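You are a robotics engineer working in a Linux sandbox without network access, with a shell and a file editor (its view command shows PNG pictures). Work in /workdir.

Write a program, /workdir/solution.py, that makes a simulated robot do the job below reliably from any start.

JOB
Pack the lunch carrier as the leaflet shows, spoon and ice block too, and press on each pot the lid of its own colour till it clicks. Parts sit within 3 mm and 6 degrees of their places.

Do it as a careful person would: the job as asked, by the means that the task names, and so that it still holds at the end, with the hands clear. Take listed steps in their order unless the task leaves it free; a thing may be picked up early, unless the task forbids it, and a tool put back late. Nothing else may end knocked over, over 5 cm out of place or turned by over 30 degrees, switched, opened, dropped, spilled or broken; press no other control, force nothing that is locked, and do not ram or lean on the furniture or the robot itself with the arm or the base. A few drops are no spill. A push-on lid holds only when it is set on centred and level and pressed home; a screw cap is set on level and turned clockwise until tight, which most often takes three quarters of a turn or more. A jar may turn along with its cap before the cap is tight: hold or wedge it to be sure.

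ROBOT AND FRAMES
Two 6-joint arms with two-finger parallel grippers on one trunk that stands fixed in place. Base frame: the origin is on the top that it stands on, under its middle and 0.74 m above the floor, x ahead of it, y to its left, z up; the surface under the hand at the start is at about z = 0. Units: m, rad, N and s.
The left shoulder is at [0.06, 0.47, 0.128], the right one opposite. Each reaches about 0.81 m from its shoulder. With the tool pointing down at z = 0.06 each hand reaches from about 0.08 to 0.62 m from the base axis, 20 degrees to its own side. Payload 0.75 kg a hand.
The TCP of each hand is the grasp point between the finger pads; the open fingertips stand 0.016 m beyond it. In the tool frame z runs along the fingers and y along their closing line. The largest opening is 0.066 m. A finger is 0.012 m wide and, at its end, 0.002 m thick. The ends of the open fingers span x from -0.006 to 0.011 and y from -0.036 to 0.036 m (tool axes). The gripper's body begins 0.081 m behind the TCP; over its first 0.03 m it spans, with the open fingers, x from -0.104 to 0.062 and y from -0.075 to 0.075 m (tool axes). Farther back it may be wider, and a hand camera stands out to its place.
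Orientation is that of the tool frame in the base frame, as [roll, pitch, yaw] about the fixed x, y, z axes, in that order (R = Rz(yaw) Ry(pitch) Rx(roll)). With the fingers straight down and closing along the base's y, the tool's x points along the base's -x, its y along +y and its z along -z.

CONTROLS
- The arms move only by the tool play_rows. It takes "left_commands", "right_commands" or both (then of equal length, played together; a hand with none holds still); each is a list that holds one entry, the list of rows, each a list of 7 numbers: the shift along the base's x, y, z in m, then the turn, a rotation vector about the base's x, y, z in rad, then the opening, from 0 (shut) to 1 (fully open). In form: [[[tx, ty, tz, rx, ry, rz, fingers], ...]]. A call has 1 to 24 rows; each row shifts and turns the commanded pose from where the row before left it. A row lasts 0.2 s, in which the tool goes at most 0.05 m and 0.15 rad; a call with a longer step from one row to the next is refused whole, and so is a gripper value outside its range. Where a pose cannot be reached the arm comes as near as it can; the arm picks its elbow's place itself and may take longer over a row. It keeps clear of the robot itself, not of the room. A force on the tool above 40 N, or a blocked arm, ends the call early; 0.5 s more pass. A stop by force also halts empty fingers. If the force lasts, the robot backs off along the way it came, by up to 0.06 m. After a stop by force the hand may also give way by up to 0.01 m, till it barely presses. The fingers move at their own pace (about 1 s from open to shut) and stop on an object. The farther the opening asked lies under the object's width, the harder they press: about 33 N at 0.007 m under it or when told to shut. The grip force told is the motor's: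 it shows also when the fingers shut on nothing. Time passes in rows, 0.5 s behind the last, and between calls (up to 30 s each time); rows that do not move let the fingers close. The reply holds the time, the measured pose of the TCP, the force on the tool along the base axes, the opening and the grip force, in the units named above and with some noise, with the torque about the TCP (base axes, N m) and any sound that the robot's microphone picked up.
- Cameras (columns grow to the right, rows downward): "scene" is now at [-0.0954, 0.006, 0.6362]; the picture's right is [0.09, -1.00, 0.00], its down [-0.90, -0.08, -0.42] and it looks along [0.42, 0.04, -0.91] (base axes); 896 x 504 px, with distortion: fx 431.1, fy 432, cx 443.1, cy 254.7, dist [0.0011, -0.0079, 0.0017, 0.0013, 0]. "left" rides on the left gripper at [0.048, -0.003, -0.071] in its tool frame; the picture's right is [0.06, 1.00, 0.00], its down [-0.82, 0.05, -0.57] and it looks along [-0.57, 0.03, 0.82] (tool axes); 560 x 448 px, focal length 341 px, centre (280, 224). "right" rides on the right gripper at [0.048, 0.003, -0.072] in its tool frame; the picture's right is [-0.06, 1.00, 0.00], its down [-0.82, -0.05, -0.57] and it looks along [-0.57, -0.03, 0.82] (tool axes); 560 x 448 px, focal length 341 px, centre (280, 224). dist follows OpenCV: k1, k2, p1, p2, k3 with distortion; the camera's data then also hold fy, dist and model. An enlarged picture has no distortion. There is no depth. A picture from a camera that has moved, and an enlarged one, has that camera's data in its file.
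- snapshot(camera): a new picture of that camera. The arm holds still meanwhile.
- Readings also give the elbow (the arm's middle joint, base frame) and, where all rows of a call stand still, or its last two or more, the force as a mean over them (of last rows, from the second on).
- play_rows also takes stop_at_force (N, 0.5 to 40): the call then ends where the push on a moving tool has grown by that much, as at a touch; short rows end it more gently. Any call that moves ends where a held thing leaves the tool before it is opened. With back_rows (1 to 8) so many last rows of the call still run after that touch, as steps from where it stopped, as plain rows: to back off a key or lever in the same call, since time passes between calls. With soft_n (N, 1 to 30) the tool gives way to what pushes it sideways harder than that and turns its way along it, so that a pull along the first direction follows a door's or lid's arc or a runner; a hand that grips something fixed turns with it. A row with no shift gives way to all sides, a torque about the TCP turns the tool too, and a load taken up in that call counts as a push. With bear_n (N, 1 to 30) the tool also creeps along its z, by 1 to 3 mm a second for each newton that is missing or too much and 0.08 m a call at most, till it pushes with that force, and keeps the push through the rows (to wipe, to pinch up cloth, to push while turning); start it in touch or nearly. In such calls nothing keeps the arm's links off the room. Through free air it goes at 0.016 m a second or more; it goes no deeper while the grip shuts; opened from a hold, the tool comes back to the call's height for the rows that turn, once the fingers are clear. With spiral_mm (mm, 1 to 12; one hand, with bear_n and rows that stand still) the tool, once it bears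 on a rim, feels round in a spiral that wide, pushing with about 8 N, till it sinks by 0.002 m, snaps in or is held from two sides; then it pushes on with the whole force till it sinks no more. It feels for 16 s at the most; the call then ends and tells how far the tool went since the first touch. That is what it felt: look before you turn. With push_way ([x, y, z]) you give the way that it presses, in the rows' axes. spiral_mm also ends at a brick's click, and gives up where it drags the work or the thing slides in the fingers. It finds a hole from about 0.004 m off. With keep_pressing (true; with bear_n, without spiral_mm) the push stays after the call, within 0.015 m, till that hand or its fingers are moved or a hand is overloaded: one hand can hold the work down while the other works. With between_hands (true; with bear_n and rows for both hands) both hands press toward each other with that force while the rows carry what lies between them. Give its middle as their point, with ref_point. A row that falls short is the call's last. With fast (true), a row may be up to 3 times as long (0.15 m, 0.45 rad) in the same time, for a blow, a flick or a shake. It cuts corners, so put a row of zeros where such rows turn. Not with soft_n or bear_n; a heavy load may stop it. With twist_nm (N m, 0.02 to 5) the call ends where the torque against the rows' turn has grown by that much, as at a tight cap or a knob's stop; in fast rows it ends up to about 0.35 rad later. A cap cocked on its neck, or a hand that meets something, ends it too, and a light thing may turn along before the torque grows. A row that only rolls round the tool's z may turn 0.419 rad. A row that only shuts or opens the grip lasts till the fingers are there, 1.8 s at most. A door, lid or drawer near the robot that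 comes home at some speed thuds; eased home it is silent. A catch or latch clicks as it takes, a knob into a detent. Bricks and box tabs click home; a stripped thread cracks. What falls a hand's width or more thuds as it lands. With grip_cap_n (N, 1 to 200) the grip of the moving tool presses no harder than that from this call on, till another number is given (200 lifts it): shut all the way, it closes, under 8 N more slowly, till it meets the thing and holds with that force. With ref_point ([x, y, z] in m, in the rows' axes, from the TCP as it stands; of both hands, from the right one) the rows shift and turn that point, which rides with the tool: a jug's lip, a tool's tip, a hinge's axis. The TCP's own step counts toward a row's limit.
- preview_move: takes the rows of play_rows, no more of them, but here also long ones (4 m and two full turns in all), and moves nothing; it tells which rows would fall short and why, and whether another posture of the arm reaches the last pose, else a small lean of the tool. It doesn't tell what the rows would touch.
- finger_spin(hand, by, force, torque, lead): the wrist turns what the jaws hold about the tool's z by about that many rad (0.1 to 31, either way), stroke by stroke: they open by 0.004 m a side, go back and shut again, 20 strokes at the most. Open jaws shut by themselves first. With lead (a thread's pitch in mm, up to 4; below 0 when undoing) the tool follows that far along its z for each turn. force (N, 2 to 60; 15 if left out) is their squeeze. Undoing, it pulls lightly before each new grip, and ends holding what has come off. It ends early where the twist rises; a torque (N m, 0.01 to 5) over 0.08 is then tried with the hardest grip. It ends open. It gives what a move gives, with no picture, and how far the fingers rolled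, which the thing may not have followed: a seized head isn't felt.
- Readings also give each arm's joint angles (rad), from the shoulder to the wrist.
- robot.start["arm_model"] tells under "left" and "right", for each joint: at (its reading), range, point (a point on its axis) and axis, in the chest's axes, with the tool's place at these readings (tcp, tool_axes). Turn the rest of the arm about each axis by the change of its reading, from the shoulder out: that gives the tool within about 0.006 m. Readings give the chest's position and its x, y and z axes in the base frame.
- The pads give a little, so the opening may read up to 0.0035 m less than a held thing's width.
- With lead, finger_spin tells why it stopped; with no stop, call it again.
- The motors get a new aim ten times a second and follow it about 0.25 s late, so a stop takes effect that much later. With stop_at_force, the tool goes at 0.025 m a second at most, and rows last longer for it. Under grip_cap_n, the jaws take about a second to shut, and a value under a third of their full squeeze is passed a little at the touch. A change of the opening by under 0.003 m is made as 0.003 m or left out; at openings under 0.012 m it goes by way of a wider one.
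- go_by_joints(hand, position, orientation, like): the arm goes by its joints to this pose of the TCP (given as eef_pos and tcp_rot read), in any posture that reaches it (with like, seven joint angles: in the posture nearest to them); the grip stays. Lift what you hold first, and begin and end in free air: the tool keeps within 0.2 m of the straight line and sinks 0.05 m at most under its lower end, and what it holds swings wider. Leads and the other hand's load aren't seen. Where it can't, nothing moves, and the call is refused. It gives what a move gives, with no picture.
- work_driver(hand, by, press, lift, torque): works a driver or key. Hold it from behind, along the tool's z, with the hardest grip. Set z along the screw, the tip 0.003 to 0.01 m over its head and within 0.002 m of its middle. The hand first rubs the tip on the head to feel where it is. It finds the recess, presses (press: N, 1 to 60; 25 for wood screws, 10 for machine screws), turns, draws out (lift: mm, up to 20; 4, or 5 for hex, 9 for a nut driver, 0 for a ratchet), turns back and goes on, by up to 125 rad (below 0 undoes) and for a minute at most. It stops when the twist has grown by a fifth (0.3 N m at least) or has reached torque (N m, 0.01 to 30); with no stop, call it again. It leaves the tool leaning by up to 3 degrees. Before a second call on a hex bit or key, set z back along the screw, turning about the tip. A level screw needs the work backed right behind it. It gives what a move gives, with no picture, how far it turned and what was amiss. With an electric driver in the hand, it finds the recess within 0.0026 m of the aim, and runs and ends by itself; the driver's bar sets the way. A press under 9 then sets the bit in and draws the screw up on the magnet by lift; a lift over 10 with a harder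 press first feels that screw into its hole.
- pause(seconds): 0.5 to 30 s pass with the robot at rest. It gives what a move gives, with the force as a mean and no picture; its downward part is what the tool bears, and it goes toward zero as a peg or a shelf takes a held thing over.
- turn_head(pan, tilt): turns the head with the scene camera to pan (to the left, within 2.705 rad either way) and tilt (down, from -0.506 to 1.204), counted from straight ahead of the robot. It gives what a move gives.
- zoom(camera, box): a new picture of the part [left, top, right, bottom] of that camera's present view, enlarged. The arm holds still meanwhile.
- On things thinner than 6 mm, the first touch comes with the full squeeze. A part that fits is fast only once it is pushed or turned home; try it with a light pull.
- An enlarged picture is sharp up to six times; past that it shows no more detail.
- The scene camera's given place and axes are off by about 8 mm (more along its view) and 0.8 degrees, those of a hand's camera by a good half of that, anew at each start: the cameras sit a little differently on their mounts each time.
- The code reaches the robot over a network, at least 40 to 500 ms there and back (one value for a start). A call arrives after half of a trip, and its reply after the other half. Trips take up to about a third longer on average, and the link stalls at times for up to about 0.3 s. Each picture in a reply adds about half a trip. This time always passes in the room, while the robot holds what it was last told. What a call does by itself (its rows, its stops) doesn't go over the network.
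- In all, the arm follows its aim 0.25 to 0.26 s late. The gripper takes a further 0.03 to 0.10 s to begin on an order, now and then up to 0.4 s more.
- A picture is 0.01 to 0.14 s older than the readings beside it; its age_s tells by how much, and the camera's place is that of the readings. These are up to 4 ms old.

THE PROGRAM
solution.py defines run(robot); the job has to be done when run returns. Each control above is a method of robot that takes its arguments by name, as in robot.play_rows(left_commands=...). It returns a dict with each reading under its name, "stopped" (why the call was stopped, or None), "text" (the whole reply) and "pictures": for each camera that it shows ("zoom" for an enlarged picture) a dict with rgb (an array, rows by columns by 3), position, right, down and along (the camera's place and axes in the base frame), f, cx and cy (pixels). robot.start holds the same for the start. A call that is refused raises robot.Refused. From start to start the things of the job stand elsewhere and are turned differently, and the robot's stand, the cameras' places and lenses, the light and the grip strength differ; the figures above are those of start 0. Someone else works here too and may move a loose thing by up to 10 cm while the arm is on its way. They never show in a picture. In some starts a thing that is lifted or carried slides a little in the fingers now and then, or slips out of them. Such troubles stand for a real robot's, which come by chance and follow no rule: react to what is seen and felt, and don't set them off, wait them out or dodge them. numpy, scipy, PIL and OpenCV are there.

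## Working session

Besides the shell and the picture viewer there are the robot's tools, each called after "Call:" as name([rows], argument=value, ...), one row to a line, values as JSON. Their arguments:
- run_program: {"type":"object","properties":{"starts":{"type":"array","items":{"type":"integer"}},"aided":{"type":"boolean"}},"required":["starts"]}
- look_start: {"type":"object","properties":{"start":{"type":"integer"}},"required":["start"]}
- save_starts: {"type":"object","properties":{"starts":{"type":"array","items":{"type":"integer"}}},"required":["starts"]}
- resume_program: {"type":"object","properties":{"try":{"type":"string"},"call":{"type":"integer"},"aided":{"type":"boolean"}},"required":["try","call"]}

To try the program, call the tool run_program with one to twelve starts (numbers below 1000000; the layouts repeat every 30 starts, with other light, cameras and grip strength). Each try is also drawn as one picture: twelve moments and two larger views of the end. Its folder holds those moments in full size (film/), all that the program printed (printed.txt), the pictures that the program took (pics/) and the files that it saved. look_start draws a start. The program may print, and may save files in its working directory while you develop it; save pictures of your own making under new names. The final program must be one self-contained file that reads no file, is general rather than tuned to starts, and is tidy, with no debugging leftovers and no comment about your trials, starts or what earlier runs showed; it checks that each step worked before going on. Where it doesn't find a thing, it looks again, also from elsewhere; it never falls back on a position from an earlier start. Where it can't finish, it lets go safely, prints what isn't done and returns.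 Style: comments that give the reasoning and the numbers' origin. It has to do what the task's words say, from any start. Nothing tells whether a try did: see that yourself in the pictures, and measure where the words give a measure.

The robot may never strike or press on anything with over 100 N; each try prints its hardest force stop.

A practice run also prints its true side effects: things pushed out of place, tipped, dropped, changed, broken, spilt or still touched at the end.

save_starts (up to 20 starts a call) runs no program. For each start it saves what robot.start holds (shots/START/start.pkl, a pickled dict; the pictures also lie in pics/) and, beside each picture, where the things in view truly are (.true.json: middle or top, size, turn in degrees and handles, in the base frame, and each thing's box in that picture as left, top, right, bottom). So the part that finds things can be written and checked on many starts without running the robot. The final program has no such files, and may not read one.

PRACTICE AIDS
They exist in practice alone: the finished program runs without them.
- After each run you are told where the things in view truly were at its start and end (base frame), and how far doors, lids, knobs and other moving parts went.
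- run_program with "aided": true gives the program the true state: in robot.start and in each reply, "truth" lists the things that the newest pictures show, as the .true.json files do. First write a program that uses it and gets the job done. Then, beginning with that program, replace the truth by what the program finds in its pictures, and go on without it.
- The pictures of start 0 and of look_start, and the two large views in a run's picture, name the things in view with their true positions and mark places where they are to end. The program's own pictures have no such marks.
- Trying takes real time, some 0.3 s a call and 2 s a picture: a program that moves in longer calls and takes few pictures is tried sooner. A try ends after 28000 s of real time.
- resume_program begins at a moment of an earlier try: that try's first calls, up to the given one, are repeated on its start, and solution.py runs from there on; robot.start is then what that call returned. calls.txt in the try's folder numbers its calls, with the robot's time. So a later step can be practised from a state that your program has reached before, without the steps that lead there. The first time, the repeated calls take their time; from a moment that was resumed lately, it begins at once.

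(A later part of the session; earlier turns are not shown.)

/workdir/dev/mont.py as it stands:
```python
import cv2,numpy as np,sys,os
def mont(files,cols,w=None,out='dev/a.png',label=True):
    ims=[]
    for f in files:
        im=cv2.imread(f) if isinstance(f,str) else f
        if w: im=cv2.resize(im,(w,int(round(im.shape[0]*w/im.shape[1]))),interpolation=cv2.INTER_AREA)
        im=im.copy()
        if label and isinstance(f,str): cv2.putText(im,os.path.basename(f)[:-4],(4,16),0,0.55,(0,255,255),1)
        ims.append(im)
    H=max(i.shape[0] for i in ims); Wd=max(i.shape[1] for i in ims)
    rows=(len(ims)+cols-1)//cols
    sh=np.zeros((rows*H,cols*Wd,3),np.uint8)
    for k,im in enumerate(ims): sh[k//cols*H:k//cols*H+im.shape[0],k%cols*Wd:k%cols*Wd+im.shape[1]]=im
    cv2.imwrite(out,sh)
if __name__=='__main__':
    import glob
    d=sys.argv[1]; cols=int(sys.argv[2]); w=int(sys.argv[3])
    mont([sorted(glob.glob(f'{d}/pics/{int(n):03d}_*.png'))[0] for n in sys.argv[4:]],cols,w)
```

View /workdir/runs/026_start2/film.png

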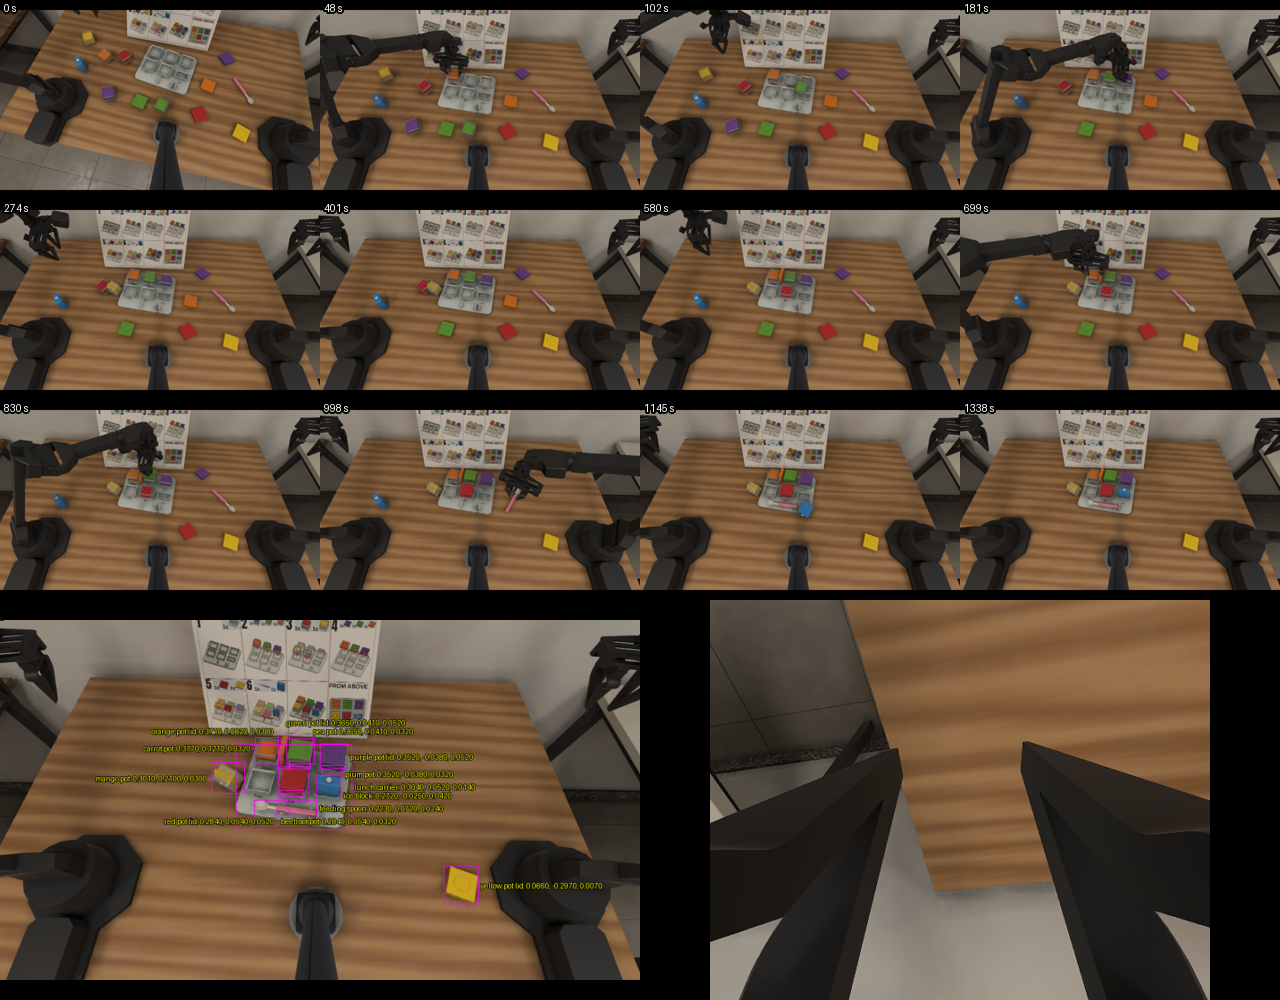

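```bash
cd /workdir && sed -n '170,200p;391,475p' runs/026_start2/dev.txt | cut -c1-230; cat dev/show2.py; cat dev/t_one.py; cat dev/t_search.py
```

```text
[110] DROP yellow pot 0
[110] TROUBLE dropped
[112]   mv l n17 dq [-2 -6  4 -9 -3 -2] miss [-0.6 -2.4  0.5] [-8 -6 -1] F [4.2 0.5 1.4] 
[114]   fit carrier pic29 0.75 n143 d [ 0.  -0.4  0. ] [0 0 1]
[115] search yellow pot [(47, 90, array([0.288, 0.223, 0.025])), (159, 98, array([0.327, 0.194, 0.037])), (158, 98, array([0.324, 0.192, 0.041])), (145, 98, array([0.312, 0.187, 0.062])), (48, 90, array([0.288, 0.223, 0.025])), (1
[115] survey 0 True []
[115] MOVE yellow pot left 9.51 68 [0.469 0.461 0.025]
[116]   mv l n17 dq [ 5 -6 -1  2 13 11] miss [0.  3.2 3.1] [ 2  3 -8] F [-3.   3.4 -0.2] 
[117]   fit yellow pot pic31 0.90 n141 d [ 3.5 -5.7 -5.5] [-85  40  13]
[117] search yellow pot [(144, 90, array([0.328, 0.199, 0.025])), (152, 101, array([0.33 , 0.195, 0.036])), (140, 101, array([0.331, 0.196, 0.036])), (124, 92, array([0.326, 0.196, 0.04 ]))]
[118]   mv l n6 dq [-5  4 -7  2  0 -6] miss [ 0.4 -2.4  0.3] [ 1 -4 -1] F [ 4.6 -3.5 -0.1] 
[119]   mv l n2 dq [-3 -1  1  0 -3 -1] miss [-0.4 -0.9 -0.1] [-2 -2 -1] F [-2.9  3.4  0.1] 
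[120]   fit yellow pot pic32 0.91 n195 d [-0.5 -0.8 -0.7] [-9 18  4]
[120] search yellow pot [(192, 90, array([0.329, 0.199, 0.026])), (193, 102, array([0.331, 0.195, 0.036])), (200, 102, array([0.331, 0.195, 0.036])), (78, 94, array([0.277, 0.226, 0.08 ]))]
[121]   TRUE mango pot [306 210  30 114  98]
[121]   TRUE beetroot pot [318 263  22  58   0]
[121]   TEXT stopped in row 8 (left hand): the force on the tool changed by as much as was asked
[121]   mv l n10 dq [ -1  33  28 -14 -63  17] miss [ -1.   -2.2 -20.3] [-9  3 -2] F [-1.1  0.7  0.9] STOP
[122]   TRUE beetroot pot [318 264  22  57   0]
[122]   TEXT stopped in row 3 (left hand): the force on the tool changed by as much as was asked
[122]   mv l n5 dq [ -5  32  29  -9 -76   5] miss [  0.4  -3.6 -20.6] [-11 -10   6] F [-2.7  2.8 -0.3] STOP
[123]   TRUE mango pot [305 210  30 114  98]
[123]   TRUE beetroot pot [318 263  23  58   3]
[123]   TEXT stopped in row 4 (left hand): the force on the tool changed by as much as was asked
[123]   mv l n5 dq [ -5  28  35  -9 -74   7] miss [ -1.2  -2.5 -20.5] [-9 -7  3] F [-0.5  0.9  2.7] STOP
[124]   TRUE mango pot [305 210  30 120  99]
[124]   TRUE beetroot pot [320 262  25  58   7]
[124]   TEXT stopped in row 4 (left hand): the force on the tool changed by as much as was asked
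[124]   mv l n5 dq [ -6  32  30  -9 -52  11] miss [ -3.9  -0.9 -20.2] [ 2 10 -5] F [-2.5  1.2 -0.2] STOP
[124] TROUBLE the fingers met something at the yellow pot
[125]   TRUE beetroot pot [318 264  22  57   0]
[246] DROP orange lid 1
[246] TROUBLE dropped
[248]   mv l n18 dq [-3  1  1  0 -5 -5] miss [ 1.  -0.7 -0.6] [ 0 -3  2] F [ 5.1 -0.6  1.6] 
[250]   fit carrier pic68 0.72 n128 d [ 0.1 -0.   0. ] [0 0 0]
[251] search yellow pot [(47, 90, array([0.283, 0.223, 0.025])), (285, 102, array([0.324, 0.194, 0.039])), (301, 102, array([0.322, 0.193, 0.042])), (272, 103, array([0.319, 0.191, 0.048]))]
[252] search orange lid [(68, 90, array([0.382, 0.086, 0.029])), (106, 91, array([0.376, 0.072, 0.036])), (102, 91, array([0.372, 0.072, 0.041])), (59, 88, array([0.346, 0.08 , 0.074])), (46, 168, array([0.396, 0.095, 0.04 ])), (1
[252] survey 0 True []
[252] MOVE orange lid left 3.18 8 [0.381 0.117 0.045]
[255]   mv l n56 dq [ 0 -3 -4  1  6 -4] miss [0.  0.1 2.9] [-1 -3  4] F [-2.7  3.2 -0.5] 
[256]   fit orange lid pic71 0.29 n58 d [ 3.1 -2.  22.7] [ -2   2 -26]
[256] search orange lid [(62, 90, array([0.37 , 0.083, 0.028])), (67, 91, array([0.374, 0.072, 0.04 ])), (67, 91, array([0.374, 0.072, 0.04 ])), (43, 85, array([0.391, 0.088, 0.069])), (33, 94, array([0.367, 0.1  , 0.06 ])), (116,
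[256]   fit orange lid pic71 0.81 n112 d [ 0.1 -0.4  0.8] [-34  22   9]
[256] TROUBLE the orange lid has moved
[256] MOVE orange lid left 0.22 0 [0.381 0.117 0.045]
[259]   mv l n52 dq [ -1 -11  16  -3  -9   2] miss [-1.7  0.8  1. ] [-6 -1 -2] F [-0.3  0.   0.8] 
[260]   fit orange lid pic72 0.75 n147 d [-14.9  -1.7   8.8] [-226  -96   16]
[260] search orange lid [(51, 90, array([0.377, 0.084, 0.038])), (30, 3, array([0.376, 0.094, 0.033])), (112, 2, array([0.36 , 0.106, 0.075])), (67, 177, array([0.36 , 0.106, 0.087]))]
[261]   mv l n5 dq [ 2  1  3 -2 -7  2] miss [ 0.8 -0.1 -1.3] [-3 -1  1] F [ 4.6 -5.5  0.7] 
[262]   mv l n3 dq [ 0  4 -9  2 11  3] miss [0.4 0.3 0.3] [ 6  3 -5] F [ 1.1 -2.1  1.5] 
[263]   fit orange lid pic73 0.79 n174 d [-6.8  6.7 -5.5] [ 33 136 -14]
[263] search orange lid [(53, 90, array([0.381, 0.08 , 0.03 ])), (75, 93, array([0.367, 0.076, 0.05 ])), (48, 84, array([0.362, 0.094, 0.061])), (88, 9, array([0.382, 0.102, 0.064])), (107, 169, array([0.376, 0.11 , 0.085]))]
[264]   mv l n2 dq [ 0 -3  0  1 -2 -1] miss [ 0.4 -0.1  1.5] [-3 -4  2] F [-5.3  3.7 -1.3] 
[265]   mv l n1 dq [ 0  0  1  1 -2 -2] miss [ 0.3  0.1 -0.3] [ 0 -2  2] F [ 1.3 -1.4  0.8] 
[266]   fit orange lid pic74 0.75 n176 d [1.  0.8 3.2] [  14 -191   22]
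[266] search orange lid [(53, 90, array([0.374, 0.066, 0.028])), (72, 89, array([0.376, 0.084, 0.04 ])), (96, 10, array([0.383, 0.104, 0.067])), (53, 90, array([0.374, 0.066, 0.029])), (72, 89, array([0.376, 0.084, 0.04 ])), (72, 
[267]   mv l n3 dq [-3  1 -7  2  4 -1] miss [-0.2 -1.4  1.8] [ 0 -2 -3] F [ 5.5 -4.7  0.6] 
[268]   mv l n3 dq [ 1 -2 -4 -3  5 -1] miss [0.1 0.  2.2] [-3  1  3] F [-0.2  0.5  2.1] 
[269]   fit orange lid pic75 0.80 n171 d [-7.9 -0.2 -3.4] [  8 184 -25]
[269] search orange lid [(46, 86, array([0.368, 0.089, 0.05 ])), (159, 13, array([0.372, 0.108, 0.071])), (70, 91, array([0.374, 0.071, 0.038])), (49, 86, array([0.374, 0.089, 0.051])), (157, 13, array([0.372, 0.107, 0.071])), (11
[270]   mv l n2 dq [ 1 -4 10 -2 -5 10] miss [-0.7  1.3 -0.9] [-1  0 -7] F [-5.1  4.3 -1.2] 
[271]   mv l n1 dq [ -1  -1  11   2 -10  -2] miss [-0.3  0.8 -2.9] [ 2 -2  3] F [ 2.4 -2.2  1.4] 
[272]   mv l n1 dq [ 0 -1 -6  1  5 -2] miss [ 0.4 -0.2  2. ] [ 0 -1  0] F [ 3.1 -2.9  0.7] 
[273]   mv l n7 dq [-1  0 -6 -8  1  5] miss [-0.2 -2.4  1.9] [-9  1 -3] F [1.8 0.  3. ] 
[274]   mv l n2 dq [-1 -4  2 15  1 -8] miss [0.9 2.1 0.8] [10 -9  2] F [-4.3  3.8  0.6] 
[275] TROUBLE the fingers did not shut on the orange lid
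[277]   mv l n3 dq [ 0 -1  1 -4 -7  9] miss [ 0.6 -1.3  0.7] [-9 -5 -7] F [ 0.7 -0.1 -3. ] 
[278]   mv l n18 dq [ 0 -6  8  5 -4 -7] miss [-1.4  0.9 -0.8] [ 6 -1  7] F [4.2 0.2 0.9] 
[280]   fit carrier pic76 0.72 n128 d [ 0.1 -0.   0. ] [0 0 0]
[281] search yellow pot [(46, 90, array([0.283, 0.223, 0.025])), (286, 102, array([0.324, 0.194, 0.039])), (297, 102, array([0.322, 0.193, 0.042])), (267, 103, array([0.318, 0.191, 0.048])), (48, 90, array([0.283, 0.223, 0.025])),
[282] search orange lid [(109, 89, array([0.377, 0.085, 0.036])), (84, 89, array([0.37 , 0.084, 0.046])), (60, 91, array([0.353, 0.068, 0.065])), (47, 168, array([0.395, 0.095, 0.041])), (77, 176, array([0.361, 0.109, 0.063])), (1
[283] search orange lid [(110, 89, array([0.378, 0.085, 0.035])), (85, 91, array([0.368, 0.071, 0.047])), (60, 92, array([0.343, 0.067, 0.075])), (47, 168, array([0.396, 0.095, 0.04 ])), (133, 4, array([0.36 , 0.109, 0.051])), (11
[283] survey 0 True []
[283] MOVE orange lid left 2.91 -15 [0.381 0.117 0.045]
[284]   mv l n19 dq [ 8  5 -9  0  6  8] miss [3.8 1.3 0.4] [4 1 1] F [-3.4  4.7 -0.7] 
[285]   fit orange lid pic80 0.64 n104 d [-4.3 -3.1 14.9] [-20  49 -29]
[285] search orange lid [(35, 94, array([0.364, 0.102, 0.059])), (62, 96, array([0.35 , 0.109, 0.075])), (61, 90, array([0.376, 0.085, 0.038])), (58, 90, array([0.375, 0.085, 0.039])), (66, 12, array([0.359, 0.105, 0.065])), (37, 
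[286]   mv l n6 dq [-5 -1  0 -3 -4 -2] miss [-1.9 -2.5  0.3] [-5  0 -3] F [-3.2  4.8 -1. ] 
[287]   mv l n2 dq [-1  2 -2  6  4 -3] miss [ 0.3  0.4 -0.4] [ 6 -2  0] F [ 0.6 -0.9  2.3] 
[288]   fit orange lid pic81 0.63 n129 d [ 7.7  0.2 -0.4] [-34 -10 -11]
[288] search orange lid [(89, 13, array([0.367, 0.104, 0.063])), (50, 90, array([0.379, 0.069, 0.029])), (71, 90, array([0.374, 0.072, 0.039])), (72, 90, array([0.374, 0.072, 0.039])), (96, 13, array([0.366, 0.104, 0.064])), (96, 
[288]   fit orange lid pic81 0.61 n123 d [0.5 2.9 0.7] [-92 -65  23]
[289]   mv l n3 dq [ 1 -6  5 -4 -8  2] miss [-0.  -0.4  1.7] [-10  -3  -1] F [ 3.9 -5.6 -0.3] 
[290]   mv l n1 dq [ 1  1 -3 -3  2  1] miss [-0.  -0.3  0.1] [-1  3  1] F [ 4.5 -6.  -0.9] 
[291]   fit orange lid pic82 0.66 n145 d [1.1 0.6 0.7] [-75  14 -15]
[291] search orange lid [(78, 90, array([0.376, 0.085, 0.038])), (45, 167, array([0.382, 0.095, 0.053])), (123, 14, array([0.368, 0.104, 0.064])), (48, 90, array([0.378, 0.081, 0.029])), (78, 90, array([0.374, 0.072, 0.038])), (78
[291]   fit orange lid pic82 0.67 n147 d [0.3 2.9 0.7] [-73 -35  14]
[292]   mv l n6 dq [ 4  8 -8  1  2  5] miss [ 2.7  0.2 -1.4] [ 3  0 -2] F [ 0.3 -1.1  1.4] 
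[293]   mv l n2 dq [ 0 -3  6  1  1  1] miss [-1.   1.5 -0.5] [ 3  2 -1] F [-3.6  3.9 -0.8] 
[294] TROUBLE the fingers did not shut on the orange lid
[296]   mv l n3 dq [-1 -6  7 -1 -8 -4] miss [-0.7 -0.3  0.8] [-6 -3  3] F [-0.6 -1.1 -3.7] 
[297]   mv l n18 dq [-2 -8  8  2  2  4] miss [-2.8 -0.6 -0. ] [ 2  2 -6] F [ 4.7 -0.2  1.8] 
[299]   fit carrier pic83 0.72 n126 d [ 0. -0.  0.] [0 0 0]
[300] search yellow pot [(48, 90, array([0.283, 0.223, 0.025])), (277, 102, array([0.324, 0.194, 0.039])), (306, 102, array([0.322, 0.193, 0.043])), (273, 103, array([0.319, 0.191, 0.048]))]
[301] search orange lid [(73, 90, array([0.38 , 0.073, 0.029])), (116, 89, array([0.378, 0.085, 0.035])), (102, 91, array([0.372, 0.071, 0.041])), (60, 92, array([0.343, 0.067, 0.076])), (47, 168, array([0.396, 0.095, 0.04 ])), (1
[301] survey 0 True []
[301] MOVE orange lid left 4.62 8 [0.381 0.117 0.045]
[304]   mv l n56 dq [ 6 -6  3 -2  0  2] miss [1.4 2.1 2.1] [-4 -1  4] F [-1.8  2.   0.5] 
[305]   fit orange lid pic86 0.51 n73 d [ -8.9 -14.   -3.8] [-12 -79  -9]
[305] search orange lid [(61, 85, array([0.376, 0.083, 0.04 ])), (59, 89, array([0.376, 0.084, 0.04 ])), (130, 1, array([0.396, 0.1  , 0.073])), (59, 90, array([0.376, 0.084, 0.039])), (58, 90, array([0.374, 0.072, 0.04 ])), (112,
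[305]   fit orange lid pic86 0.81 n110 d [ 0.  -0.1  0. ] [-4 -7 -1]
[305] TROUBLE the orange lid has moved
[305] MOVE orange lid left 0.23 0 [0.381 0.117 0.045]
[306]   mv l n15 dq [-1 -2  2  6 -4  0] miss [0.7 0.1 0.3] [ 1 -7 -1] F [-3.6  5.6 -2.1] 
[307]   fit orange lid pic87 0.50 n94 d [12.7  1.8 10.7] [41 54 -3]
[307] search orange lid [(26, 10, array([0.379, 0.092, 0.043])), (20, 12, array([0.378, 0.094, 0.047]))]
[307]   fit orange lid pic87 0.70 n57 d [-0.5 -0.5 -0.9] [-106  -31   15]
[307] TROUBLE the orange lid has moved
[307] MOVE orange lid left 0.69 0 [0.381 0.117 0.045]
[308]   mv l n4 dq [  1   9 -15  -2  14   6] miss [ 0.5 -0.7  0.3] [ 2  6 -8] F [ 1.6 -1.7  1.2] 
[309]   fit orange lid pic88 0.84 n63 d [2.8 2.3 7.3] [-185  127   64]
[309] search orange lid [(53, 93, array([0.374, 0.071, 0.04 ])), (28, 5, array([0.378, 0.099, 0.055])), (52, 93, array([0.374, 0.071, 0.04 ])), (29, 5, array([0.378, 0.099, 0.055])), (23, 18, array([0.377, 0.093, 0.047]))]
[309]   fit orange lid pic88 0.99 n66 d [0.2 0.  0. ] [ 0 -5  3]
[309] TROUBLE the orange lid has moved
[309] MOVE green lid left 0.27 0 [0.367 0.038 0.045]
[310]   mv l n11 dq [  4   1   6   0 -10   1] miss [ 1.3  0.1 -1.9] [-3 -1  3] F [ 2.  -5.5 -0.3] 
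"""show2.py cols width RUN:pic,pic ... (several runs)"""
import sys,subprocess; sys.path.insert(0,'/workdir/dev')
import pickle,cv2,numpy as np
from show import rundir,files
from mont import mont
ims=[]; w=int(sys.argv[2])
for a in sys.argv[3:]:
    run,ks=a.split(':'); d=rundir(run if '_' not in run or 'start' in run else run.replace('_','_start')); L=pickle.load(open(d+'/log.pkl','rb')); fs=files(d)
    for k in map(int,ks.split(',')):
        im=cv2.imread(fs[k-1]); sc=w/im.shape[1]; im=cv2.resize(im,None,fx=sc,fy=sc,interpolation=cv2.INTER_AREA if sc<1 else cv2.INTER_CUBIC); last={}
        for e in L:
            if e[0]=='fit' and e[3]==k and (e[2] not in last or e[2]=='carrier' or e[5]>last[e[2]][5]): last[e[2]]=e
        for j,e in enumerate(last.values()):
            col=[(255,255,0),(255,0,255),(0,255,0)][j%3]
            for p in e[4][::2]:
                if np.abs(p).max()<5000: cv2.circle(im,tuple(np.round(((p+.5)*sc-.5)*16).astype(int)),12,col,-1,cv2.LINE_AA,4)
            if j<3: cv2.putText(im,f'{e[2]} {e[5]:.2f}',(4,14+14*j),0,.42,col,1)
        cv2.putText(im,f'{run}:{k}',(2,im.shape[0]-6),0,.45,(0,255,255),1); ims.append(im)
mont(ims,int(sys.argv[1]),out='/workdir/dev/a.png')
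from t_loc import *
ims=[]
for a in sys.argv[1:]:
    name,k=a.split(':'); k=int(k); r=Run(name.replace('_','_start')); j,v=r.at(k); e=[e for e in r.fits[k] if e[2].split()[0] in HUES]
    p=next(p for p in j.parts if e[0][2]==str(p)); p.handled=True; H.clear(); sold._LOG.clear()
    try: j.see_loose(v,p)
    except Trouble as t: print(t)
    print(a,[(e[5].round(2),e[6]) for e in lastfits()]); ims.append(overlay(v,j,p,p.pose,'kept'))
    for face in RESTS[p.kind]:
        h=[h for h in H if h[0]==face]
        if not h: continue
        h=max(h,key=lambda h:h[3]); fr=resting(p.kind,pose(FACES[face].T))[0]
        ims.append(overlay(v,j,p,j.calibration.camera(v)@h[2].pose@inv(fr),f'{face} m{h[3]:.0f} n{h[2].count} {h[2].share:.2f}'))
    while len(ims)%4: ims.append(ims[-1]*0)
show(ims,4)
"""search() on every logged view, for each part that is truly near the picture's middle; lean and place against the truth"""
from t_loc import *
import glob
from multiprocessing import Pool
def one(a):
    name,k=a; r=Run(name); out=[]; j,v=r.at(k); tr=r.truth(k)
    if v.camera=='scene' and v.f<600 or not j.parts: return out
    cam=j.calibration.camera(v); ct=tr.get('lunch carrier')
    for p in j.parts:
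        t=tr.get(tname(p))
        if not t or p is j.held or p.seated is not None: continue
        X=apply(inv(cam),np.array(t['centre'])); px=v.pixels(X)
        if X[2]<.05 or (v.camera!='scene' and (X[2]>.23 or abs(px[0]-280)>70 or not 60<px[1]<230 or j.held)) or (v.camera=='scene' and np.abs(px-v.size/2).max()>110): continue
        p.handled=True; H.clear(); t0=time.time(); m,T=j.search(v,p); per={}
        for f,y,fo,me in H: per[f]=max(per.get(f,0),round(me))
        c=None if T is None else apply(T,p.shape.solids[0].pose[:3,3])
        out.append((f'{name.replace("start","")}:{k}',v.camera[0],str(p),t['tilt'],None if T is None else round(np.degrees(lean_of(T))),None if T is None else round(np.linalg.norm(c-t['centre'])*1e3),per,round(time.time()-t0,1)))
    return out
if __name__=='__main__':
    ds=sorted(sum((glob.glob('/workdir/runs/'+a+'*') for a in sys.argv[1:]),[])); jobs=[(d.split('/')[-1],k) for d in ds for k in Run(d.split('/')[-1]).views]
    O=sum(Pool(os.cpu_count()).map(one,jobs,4),[]); bad=0
    for o in O:
        ms=sorted(o[6].values())+[0]
        if o[4] is None or abs(o[3]-o[4])>15 or o[5]>40: bad+=1; print('BAD',*o)
    print(len(O),'bad',bad,'by tilt',{t:sum(abs(o[3]-t)<20 for o in O) for t in (0,90,180)},'time',np.mean([o[7] for o in O]).round(1),max(o[7] for o in O))
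```

```bash
cd /workdir/dev && python show2.py 4 400 026_2:30,31,32,70,71,72,73,80 && cat ../src/p2_vision.py && cat t_loc.py
```

```text
# ---------------------------------------------------------------- fitting shapes to pictures

def despeckled(mask, size=3):
    return cv2.morphologyEx(np.uint8(mask), cv2.MORPH_OPEN, np.ones((size, size)))


class View:
    """A picture without distortion, and what in it is hidden by the robot."""

    def __init__(self, camera, picture, width=None):
        self.camera, self.f = camera, picture['f']
        self.centre = np.array([picture['cx'], picture['cy']]) - 0.5
        rgb = picture['rgb']
        if 'dist' in picture:
            lens = np.array([[self.f, 0, picture['cx']], [0, picture['fy'], picture['cy']], [0, 0, 1]])
            ideal = lens.copy()
            ideal[1, 1] = self.f
            rgb = cv2.undistort(rgb, lens, np.array(picture['dist']), None, ideal)
        self.rgb = cv2.GaussianBlur(rgb.astype(np.float32), (0, 0), 0.7)
        self.size = np.array(rgb.shape[1::-1])
        U, _, V = np.linalg.svd(np.array([picture['right'], picture['down'], picture['along']]).T)
        self.read_pose, self.width = pose(U @ V, picture['position']), width
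        # The robot is near black and without colour; shaded purple is as dark, but coloured.
        top = self.rgb.max(axis=2)
        self.hidden = cv2.dilate(despeckled((top < 50) & (top - self.rgb.min(axis=2) < 14), 5), np.ones((9, 9)))

    def hide_fingers(self, mount):
        """Lit fingers are not black enough to be told by that. They widen on out of the picture."""
        for finger in finger_shape(self.width).outlines:
            polygon = self.pixels(apply(inv(mount), finger.points))
            polygon[[0, 3]] += 8 * (polygon[[0, 3]] - polygon[[1, 2]])
            cv2.fillConvexPoly(self.hidden, np.int32(polygon), 1)
            cv2.polylines(self.hidden, [np.int32(polygon)], True, 1, 9)

    def without(self, solids):
        """The same view with all lines of sight to these boxes (camera's frame) left out."""
        view = copy(self)
        view.hidden = self.hidden.copy()
        for solid in solids:
            points = apply(solid.pose, list(product((-1, 1), repeat=3)) * (solid.half + 0.0015))
            if points[:, 2].min() > 0.01:
                cv2.fillConvexPoly(view.hidden, cv2.convexHull(np.int32(self.pixels(points))), 1)
        return view

    def pixels(self, points):
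        """Pixels of points given in the camera's frame."""
        return points[..., :2] / np.maximum(points[..., 2:], 1e-3) * self.f + self.centre

    def clear(self, pixels, border=4):
        """Whether these pixels lie in the picture and are not covered by the robot."""
        inside = ((pixels > border) & (pixels < self.size - 1 - border)).all(axis=-1)
        column, row = np.moveaxis(np.clip(pixels, 0, self.size - 1).astype(int), -1, 0)
        return inside & (self.hidden[row, column] == 0)

    def sample(self, pixels, image=None):
        table = np.float32(pixels).reshape(-1, pixels.shape[-2], 2)
        image = self.rgb if image is None else image
        values = cv2.remap(image, table, None, cv2.INTER_LINEAR, borderMode=cv2.BORDER_REPLICATE)
        return values.reshape(pixels.shape[:-1] + values.shape[2:])

    def on_plane(self, camera_pose, pixel, z):
        ray = camera_pose[:3, :3] @ np.r_[(pixel - self.centre) / self.f, 1]
        return camera_pose[:3, 3] + ray * (z - camera_pose[2, 3]) / min(ray[2], -1e-3)


def tint(rgb, colour):
    """Saturation where the hue is that of this colour; damped in the dark, where hue is noise."""
    hsv = cv2.cvtColor(rgb, cv2.COLOR_RGB2HSV)
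    hue, width = HUES[colour]
    match = np.clip(3 - 2 * np.abs(wrap(hsv[..., 0] - hue, 360)) / width, 0, 1)
    return match * hsv[..., 1] * hsv[..., 2] / (hsv[..., 2] + 12)


def greyness(rgb):
    """Near 0 on the carrier and the leaflet, below -0.25 on the wooden top."""
    return (rgb[..., 2] - rgb[..., 0]) / (rgb[..., 2] + rgb[..., 0] + 10)


def edge_offsets(view, pixels, normals, cue, reach):
    """How far along each outward normal the edge with this cue lies (pixels; nan where none)."""
    steps = np.arange(-reach - 3, reach + 4)
    line = pixels[:, None] + steps[:, None] * normals[:, None]
    aside = normals[:, None, ::-1] * [-1, 1]
    rgb = (view.sample(line - aside) + view.sample(line) + view.sample(line + aside)) / 3
    usable = True
    if cue in HUES:
        # The tint tells which edge is meant, but it saturates early: the full colour locates it.
        level, least, plenty = tint(rgb, cue), 0.1, 0.3
        slope = np.linalg.norm(rgb[:, 3:-1] - rgb[:, 1:-3], axis=2)
        drop = level[:, 1:-5] - level[:, 5:-1]
    else:
        if cue == 'finger':
            level, least, plenty = -rgb.max(axis=2), 12, 40
            usable = level[:, :-6] > -100
        elif cue == 'plate':
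            level, least, plenty = greyness(rgb), 0.033, 0.07
        else:
            level, least, plenty = np.log(rgb.mean(axis=2) + 5) * (1 if cue == 'rim' else -1), 0.035, 0.2
        slope = level[:, 1:-3] - level[:, 3:-1]
        drop = slope[:, 1:-1]
    if cue != 'finger':
        usable = view.clear(line[:, 3:-3], 0)
    peak = (slope[:, 1:-1] >= slope[:, :-2]) & (slope[:, 1:-1] >= slope[:, 2:]) & (drop > least) & usable
    merit = peak * np.minimum(drop, plenty) * np.exp(-(steps[3:-3] / reach) ** 2)
    rows, best = np.arange(len(pixels)), merit.argmax(axis=1)
    before, at, after = slope[rows, best], slope[rows, best + 1], slope[rows, best + 2]
    offsets = best - reach + 0.5 * (before - after) / np.minimum(before - 2 * at + after, -1e-6)
    return np.where(merit[rows, best] > 0, offsets, np.nan)


def silhouette(view, points, spacing):
    """Evenly spaced points (camera frame) on the outline of a convex set, and outward normals."""
    ahead, behind = points[points[:, 2] > 0.02], points[points[:, 2] <= 0.02][:, None]
    cut = behind + (ahead - behind) * (0.02 - behind[..., 2:]) / (ahead - behind)[..., 2:]
    points = np.vstack([ahead, cut.reshape(-1, 3)])
    if len(points) < 3:
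        return np.zeros((0, 3)), np.zeros((0, 2))
    hull = points[cv2.convexHull(np.float32(view.pixels(points)), returnPoints=False)[:, 0]]
    following = np.roll(hull, -1, axis=0)
    sides = view.pixels(following) - view.pixels(hull)
    lengths = np.linalg.norm(sides, axis=1) + 1e-9
    ends = np.cumsum(lengths)
    run = np.arange(spacing / 2, ends[-1], spacing)
    k = np.searchsorted(ends, run)
    left = ends[k] - run
    keep = (lengths[k] < 12) | ((left > 3) & (lengths[k] - left > 3))      # blur rounds sharp corners
    k, t = k[keep], (1 - left / lengths[k])[keep]
    t = t * hull[k, 2] / (t * hull[k, 2] + (1 - t) * following[k, 2])      # evenly spaced in the picture
    return hull[k] + (following - hull)[k] * t[:, None], sides[k, ::-1] * [1, -1] / lengths[k, None]


def blocked(points, solid):
    """Whether a box lies between the camera and these points (all in the camera's frame)."""
    eye, rays = inv(solid.pose)[:3, 3], points @ solid.pose[:3, :3] + 1e-9
    a, b = (-solid.half - 0.001 - eye) / rays, (solid.half + 0.001 - eye) / rays
    enter, leave = np.minimum(a, b).max(axis=1), np.maximum(a, b).min(axis=1)
    return (enter < leave) & (leave > 0) & (enter < 1 - 0.003 / points[:, 2])


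# A member is a shape of some colour at a pose within the group that is fitted as one.
Member = namedtuple('Member', 'shape colour pose', defaults=(None, np.eye(4)))
# pose: group in the camera's frame. share and count: of the outline points that should be seen,
# those found. info and pull: what the edges say about a twist of the pose, as normal equations.
Fit = namedtuple('Fit', 'pose share count info pull')
NO_FIT = Fit(np.eye(4), 0.0, 0, np.zeros((6, 6)), np.zeros(6))


def visible_outline(view, members, M, blockers):
    """Points (group's frame), normals, cues and faintness of all that should be seen of a group at pose M."""
    found, solids = [], []
    for member in members:
        T = M @ member.pose
        back = inv(T)
        for outline in member.shape.outlines:
            points, normals = silhouette(view, apply(T, outline.points), 3 if outline.cue == 'colour' else 5)
            keep = view.clear(view.pixels(points)) | (outline.cue == 'finger')
            if outline.seen:
                keep[keep] = outline.seen(apply(back, points[keep]), back[:3, 3])
            cue = member.colour if outline.cue == 'colour' else outline.cue
            labels = (np.full(keep.sum(), label) for label in (cue, outline.faint, len(solids) + outline.solid))
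            found.append((points[keep], normals[keep], *labels))
        solids += placed(T, member.shape.solids)
    points, normals, cues, faint, owners = (np.concatenate(column) for column in zip(*found))
    keep = np.ones(len(points), bool)
    for k, solid in enumerate(solids + blockers):
        keep &= (owners == k) | ~blocked(points, solid)
    return apply(inv(M), points[keep]), normals[keep], cues[keep], faint[keep]


def edge_jacobian(view, M, points, normals):
    """Pixels that each outline point moves along its normal per unit twist of the pose."""
    seen = apply(M, points)
    way = np.c_[normals, -(normals * seen[:, :2]).sum(axis=1) / seen[:, 2]] * view.f / seen[:, 2:] @ M[:3, :3]
    return np.c_[way, np.cross(points, way)]


def fit(view, members, expected, doubt, blockers=(), start=None):
    """Pose of a group from its edges, given where it is expected and the covariance of that.
    The search along the normals begins as wide as the doubt demands and then narrows."""
    M, stiffness, reach = expected if start is None else start, np.linalg.inv(doubt), None
    for _ in range(12):
        points, normals, cues, faint = visible_outline(view, members, M, list(blockers))
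        if len(points) < 8:
            return NO_FIT
        J = edge_jacobian(view, M, points, normals)
        last = reach == 3
        if reach is None:
            reach = int(np.clip(2 * np.sqrt(((J @ doubt) * J).sum(axis=1).mean()), 4, 45))
        else:
            reach = max(3, int(reach * 0.65))
        pixels, offsets = view.pixels(apply(M, points)), np.zeros(len(points))
        for cue in set(cues):
            offsets[cues == cue] = edge_offsets(view, pixels[cues == cue], normals[cues == cue], cue, reach)
        found = np.isfinite(offsets)
        due = np.where(found | ~faint, 1, 0.25).sum()
        targets = (pixels + offsets[:, None] * normals)[found]
        points, normals, cues = points[found], normals[found], cues[found]
        # An edge is good to about half a pixel plus 0.15 mm of shape error, and as neighbouring
        # points share their errors, many count for no more than about fifty.
        noise = 0.5 + 0.00015 * view.f / apply(M, points)[:, 2]
        for scale in (reach / 2, reach / 4, reach / 6):
            misses = ((targets - view.pixels(apply(M, points))) * normals).sum(axis=1)
            J = edge_jacobian(view, M, points, normals)
            weights = 1 / (np.maximum(noise, scale) ** 2 + misses ** 2) / (1 + due / 50)
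            info, pull = J.T * weights @ J, J.T * weights @ misses
            step = np.linalg.solve(info + stiffness, pull - stiffness @ untwist(inv(expected) @ M))
            M = M @ twist(step)
        if last:
            break
    # A coloured part's shaded side fades into its shadow; but little else could pass for its edge.
    count = int((np.abs(misses - J @ step) < np.where(np.isin(cues, list(HUES)), 2.0, 1.2) * noise).sum())
    return Fit(M, count / max(due, 1), count, info, pull - info @ step)


def best_fit(view, members, expected, doubt, blockers=(), tries=1, enough=0.8):
    """As fit, but if little is found, begun anew from poses scattered as the doubt allows."""
    scatter = np.random.default_rng(0).multivariate_normal(np.zeros(6), doubt, tries)
    best = fit(view, members, expected, doubt, blockers)
    for shift in scatter[1:]:
        if best.share >= enough:
            break
        other = fit(view, members, expected, doubt, blockers, expected @ twist(shift))
        best = max(best, other, key=lambda f: f.count * f.share)
    return best


from off import *
import time
NAME={'orange':'carrot pot','green':'pea pot','purple':'plum pot','yellow':'mango pot','red':'beetroot pot'}
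def tname(p): return {'pot':NAME.get(p.colour),'lid':p.colour+' pot lid','spoon':'feeding spoon','ice block':'ice block'}[p.kind]
H=[];TELL=[]
_d=sold.dev
def d2(kind,*a):
    if kind=='hyp': H.append(a)
    elif kind=='tell': TELL.append(a[0])
    else: _d(kind,*a)
sold.dev=d2
LOST=spread([0.003,0.003,0.0008],[0.006,0.006,0.1])
def overlay(v,j,p,T,text):
    M=inv(j.calibration.camera(v))@T; sold._LOG.clear()
    f=Fit(M,0,1,0,0); _d('fit',str(p),v,[Member(TUMBLED[p.kind],p.colour)],f,[],M); im=draw(v,336,text)
    px=(v.pixels(apply(M,[[0,0,.02],[0,0,.07]]))*336/v.size[0]).astype(int); cv2.arrowedLine(im,tuple(px[0]),tuple(px[1]),(0,0,255),1); return im
if __name__=='__main__':
  ims=[]
  for name in ('016_start8','016_start14','016_start11'):
    R=Run(name); ks=[k for k in sorted(R.views)][-8:]; ks=[k for k in ks if R.views[k][4]['f']>600]
    for k in ks:
        j,v=R.at(k); cam=j.calibration.camera(v); c=v.on_plane(cam,v.size/2,.02)
        p=min((p for p in j.parts if p.pose is not None),key=lambda p:np.linalg.norm(p.pose[:2,3]-c[:2]))
        tr=R.calls[max(R.calls)][4]['truth']; t=[t for t in tr if t['name']==tname(p)]
        bl=blobs(v,p.colour)
        if not bl: print(name,k,p,'no blob'); continue
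        b=min(bl,key=lambda b:np.linalg.norm(middle_of(b)-v.size/2)); H.clear(); TELL.clear(); t0=time.time()
        m,T=locate(v,cam,p.kind,p.colour,RESTS[p.kind],middle_of(b),0,LOST,[])
        per={}
        for f,y,fo,me in H:
            if me>per.get(f,(0,))[0]: per[f]=(round(me),fo.count,float(round(fo.share,2)))
        print(name,k,p,t and t[0]['tilt'],None if T is None else round(np.degrees(lean_of(T))),per,round(time.time()-t0,1),np.round(sorted(set(np.round(TELL,2))),2))
        if T is not None: ims.append(overlay(v,j,p,T,''))
  show(ims,4)
```

View /workdir/dev/a.png

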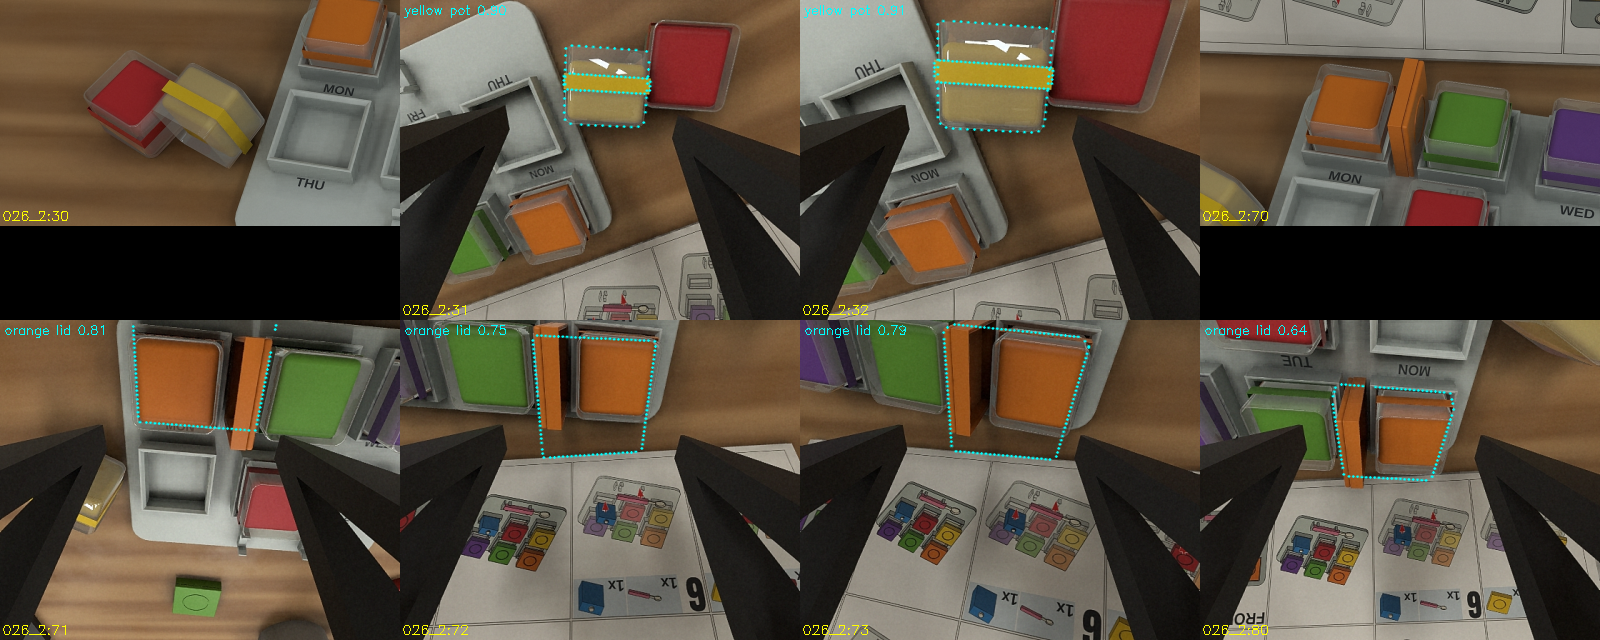

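```bash
cd /workdir && sed -n '783,830p' runs/026_start5/dev.txt | grep -v "mv \|TRUE" | cut -c1-260; echo; grep -n "DROP yellow lid" runs/026_start3/dev.txt; awk '/DROP yellow lid/{f=1} f' runs/026_start3/dev.txt | grep "MOVE\|TROUBLE\|fit yellow\|audit y\|packed y" | cut -c1-120 | head -60; sed -n '345,372p' runs/026_start3/dev.txt | grep "fit\|TRUE" | cut -c1-150
```

```text
[416] DROP blue ice block 0
[416] TROUBLE dropped
[420]   fit carrier pic91 0.59 n58 d [ 0.  -0.   0.1] [0 0 0]
[421] search blue ice block [(64, 90, array([ 0.342, -0.047,  0.012])), (93, 95, array([ 0.314, -0.104,  0.044])), (90, 85, array([ 0.313, -0.044,  0.045])), (80, 94, array([ 0.298, -0.102,  0.068]))]
[422] search blue ice block [(62, 90, array([ 0.343, -0.106,  0.012])), (92, 85, array([ 0.316, -0.045,  0.041])), (90, 86, array([ 0.312, -0.044,  0.046])), (79, 86, array([ 0.305, -0.043,  0.057]))]
[422] survey 0 True []
[422] MOVE blue ice block right 0.46 -82 [ 0.362 -0.224  0.025]
[424]   fit blue ice block pic94 0.81 n97 d [ -3.5 -12.1  10.9] [-536  209   98]
[424] search blue ice block [(69, 91, array([ 0.323, -0.037,  0.023])), (67, 99, array([ 0.314, -0.046,  0.053])), (45, 100, array([ 0.307, -0.052,  0.081]))]
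[424] TROUBLE the blue ice block has moved
[424] MOVE blue ice block left 3.03 45 [0.45 0.51 0.  ]
[427]   fit blue ice block pic95 0.57 n30 d [ -0.8  -7.3 -17.6] [-100   28  -95]
[427] search blue ice block []
[427] TROUBLE the blue ice block is not where it was
[430]   fit carrier pic96 0.70 n58 d [-0.   0.   0.1] [0 0 0]
[431] search blue ice block [(62, 90, array([ 0.342, -0.047,  0.012])), (95, 95, array([ 0.313, -0.104,  0.045])), (111, 91, array([ 0.323, -0.104,  0.032])), (87, 95, array([ 0.299, -0.102,  0.067]))]
[432] search blue ice block [(59, 90, array([ 0.343, -0.106,  0.012])), (94, 95, array([ 0.313, -0.104,  0.046])), (92, 86, array([ 0.312, -0.044,  0.047])), (80, 94, array([ 0.302, -0.102,  0.061]))]
[432] survey 0 True []
[432] TROUBLE no arm has room to move the ice block
[434]   fit carrier pic99 0.68 n58 d [ 0.  -0.   0.1] [0 0 0]
[435] search blue ice block [(62, 90, array([ 0.343, -0.106,  0.012])), (96, 95, array([ 0.313, -0.104,  0.045])), (110, 91, array([ 0.323, -0.104,  0.032])), (86, 86, array([ 0.301, -0.042,  0.063]))]
[436] search blue ice block [(61, 90, array([ 0.342, -0.047,  0.012])), (92, 95, array([ 0.313, -0.104,  0.045])), (88, 85, array([ 0.312, -0.044,  0.046])), (80, 94, array([ 0.298, -0.102,  0.067]))]
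[436] survey 0 True []
[436] TROUBLE no arm has room to move the ice block
[438]   fit carrier pic102 0.68 n58 d [ 0.  -0.   0.1] [0 0 0]
[439] search blue ice block [(62, 90, array([ 0.343, -0.106,  0.012])), (96, 95, array([ 0.313, -0.104,  0.046])), (113, 91, array([ 0.324, -0.104,  0.032])), (86, 86, array([ 0.301, -0.042,  0.063]))]
[440] search blue ice block [(61, 90, array([ 0.342, -0.047,  0.012])), (93, 85, array([ 0.316, -0.045,  0.041])), (91, 86, array([ 0.312, -0.044,  0.046])), (84, 94, array([ 0.298, -0.102,  0.067]))]
[440] survey 0 True []
[440] TROUBLE no arm has room to move the ice block
[442]   fit carrier pic105 0.67 n57 d [-0.  -0.   0.1] [0 0 0]
[443] search blue ice block [(63, 90, array([ 0.342, -0.047,  0.012])), (96, 95, array([ 0.313, -0.104,  0.046])), (93, 85, array([ 0.312, -0.044,  0.047])), (88, 95, array([ 0.304, -0.102,  0.059]))]
[444] search blue ice block [(61, 90, array([ 0.342, -0.047,  0.012])), (92, 95, array([ 0.313, -0.104,  0.045])), (92, 86, array([ 0.312, -0.044,  0.047])), (81, 94, array([ 0.298, -0.102,  0.067]))]
[444] survey 0 True []
[444] MOVE blue ice block right 0.32 90 [ 0.3   -0.148  0.025]
[446]   fit blue ice block pic108 0.68 n88 d [ -0.7 -12.5  11.1] [-644 -127   30]
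[446] search blue ice block [(50, 95, array([ 0.321, -0.051,  0.029])), (82, 91, array([ 0.321, -0.106,  0.029])), (43, 111, array([ 0.298, -0.071,  0.057]))]
[446]   fit blue ice block pic108 0.75 n93 d [-0.3 -0.5 -1.3] [-26  75  -8]
[446] TROUBLE the blue ice block has moved
[450]   fit carrier pic110 0.83 n335 d [ 0.  -0.  -0.2] [ 0  0 -1]
[450]   fit packed orange lid pic110 1.00 n74 d [ 0.7 -0.6 -0.2] [  3 -10  -6]
[450] audit orange lid [  0.7  -0.6  -0.2   2.7 -10.2  -6.2]

2191:[1380] DROP yellow lid 2
[1380] TROUBLE dropped
[1386] MOVE yellow lid left 8.71 68 [0.3   0.143 0.028]
[1388]   fit yellow lid pic353 0.93 n54 d [-0.6 -1.7 -1.7] [-217   71 -401]
[1388]   fit yellow lid pic353 0.76 n53 d [-0.2 -0.3 -0.2] [ 1 -3  6]
[1388] TROUBLE the yellow lid has moved
[1388] MOVE yellow lid right 5.77 -22 [ 0.294 -0.019  0.045]
[1391]   fit yellow lid pic354 0.49 n53 d [-0.1 -2.7 -4.8] [  -9  196 -164]
[1391]   fit yellow lid pic354 0.75 n75 d [0. 1. 0.] [54  0  8]
[1391] TROUBLE the yellow lid has moved
[1391] MOVE yellow lid right 10.1 -38 [ 0.09 -0.12  0.  ]
[1395]   fit yellow lid pic355 0.71 n70 d [ 1.3 -3.7 -0.3] [-154  -26  221]
[1400]   fit yellow lid pic356 0.64 n86 d [-1.3  1.9 -4.5] [-47  -9 -14]
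[1403]   fit yellow lid pic357 0.80 n99 d [ 1.  -2.   4.1] [47 24 21]
[1408]   fit yellow lid pic358 0.88 n100 d [0.5 0.1 0.3] [ 2 -9 -8]
[1412] TROUBLE the fingers met something at the yellow lid
[1418] MOVE yellow lid left 9.19 -68 [0.273 0.156 0.028]
[1420]   fit yellow lid pic362 0.93 n52 d [-0.   1.1 -1.9] [ 206  -70 -404]
[1420]   fit yellow lid pic362 0.55 n72 d [0.2 1.1 0.2] [-44  17 -18]
[1420] TROUBLE the yellow lid has moved
[1420] MOVE yellow lid left 0.54 -45 [0.3   0.127 0.028]
[1423]   fit yellow lid pic363 0.23 n33 d [ 5.1  8.3 -2.6] [131  94  33]
[1423]   fit yellow lid pic363 0.56 n77 d [-0.1  0.1 -0.3] [-2  2  1]
[1423] TROUBLE the yellow lid has moved
[1423] MOVE yellow lid right 0.07 -90 [ 0.447 -0.474  0.028]
[1427]   fit yellow lid pic364 0.55 n59 d [ 2.2 -1.6 -6.2] [127 170  25]
[1427] TROUBLE the yellow lid is not where it was
[1432] MOVE red lid right 0.39 8 [ 0.294 -0.099  0.045]
[1468]   fit packed yellow pot pic375 0.99 n152 d [-0.  -0.5 -1.3] [ -9  -8 -10]
[1468] audit yellow pot [ -0.   -0.5  -1.3  -9.4  -7.9 -10. ]
[1468] MOVE pink spoon right 0.55 0 [ 0.23  -0.118  0.018]
[1500]   fit packed yellow pot pic383 1.00 n151 d [-0.  -0.6 -1. ] [-10  -9 -10]
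[1500] audit yellow pot [ -0.   -0.6  -1.  -10.4  -8.6  -9.5]
[1500] MOVE blue ice block left 0.01 0 [0.12 0.   0.  ]
[1515] MOVE blue ice block right 0.04 0 [ 0.294 -0.178  0.011]
[1531] TROUBLE dropped
[1539] MOVE blue ice block right 0.05 0 [ 0.294 -0.178  0.011]
[1572]   fit packed yellow pot pic404 0.00 n0 d  
[1572] audit yellow pot None
[1574]   fit packed yellow pot pic405 0.00 n0 d  
[1574] packed yellow pot None
[1574] TROUBLE the yellow pot does not sit in its place
[1584] MOVE yellow pot right 13.49 8 [ 0.293 -0.018  0.01 ]
[1588]   fit yellow pot pic413 0.73 n43 d [-7.5 -0.2  0.2] [ 0 -1  2]
[1588]   fit yellow pot pic413 0.62 n135 d [-0.3 -0.5  0.1] [-16  13   6]
[1588] TROUBLE the yellow pot has moved
[213]   fit orange lid pic56 1.00 n113 d [ 1.6 -0.7  0. ] [  4   2 -92]
[216]   fit orange lid pic57 1.00 n152 d [-0.3 -0.3 -0.1] [ 3  1 -1]
[218]   TRUE orange pot lid [292 119  28 -30  90]
[219]   TRUE orange pot lid [294 117 117 -30  90]
[220]   TRUE orange pot lid [265 149 118 -30  90]
[221]   fit held orange lid pic58 1.00 n149 d [-0.   0.2 -0.2] [1 0 0]
[222]   TRUE orange pot lid [263 150  55 -31  90]
[223]   TRUE orange pot lid [262 150  28 -30  90]
[226]   fit orange lid pic59 1.00 n115 d [ 2.2  0.3 -0.2] [ 5  1 -1]
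[228]   fit orange lid pic60 1.00 n112 d [ 0.1  0.  -0. ] [ 3  1 -1]
```

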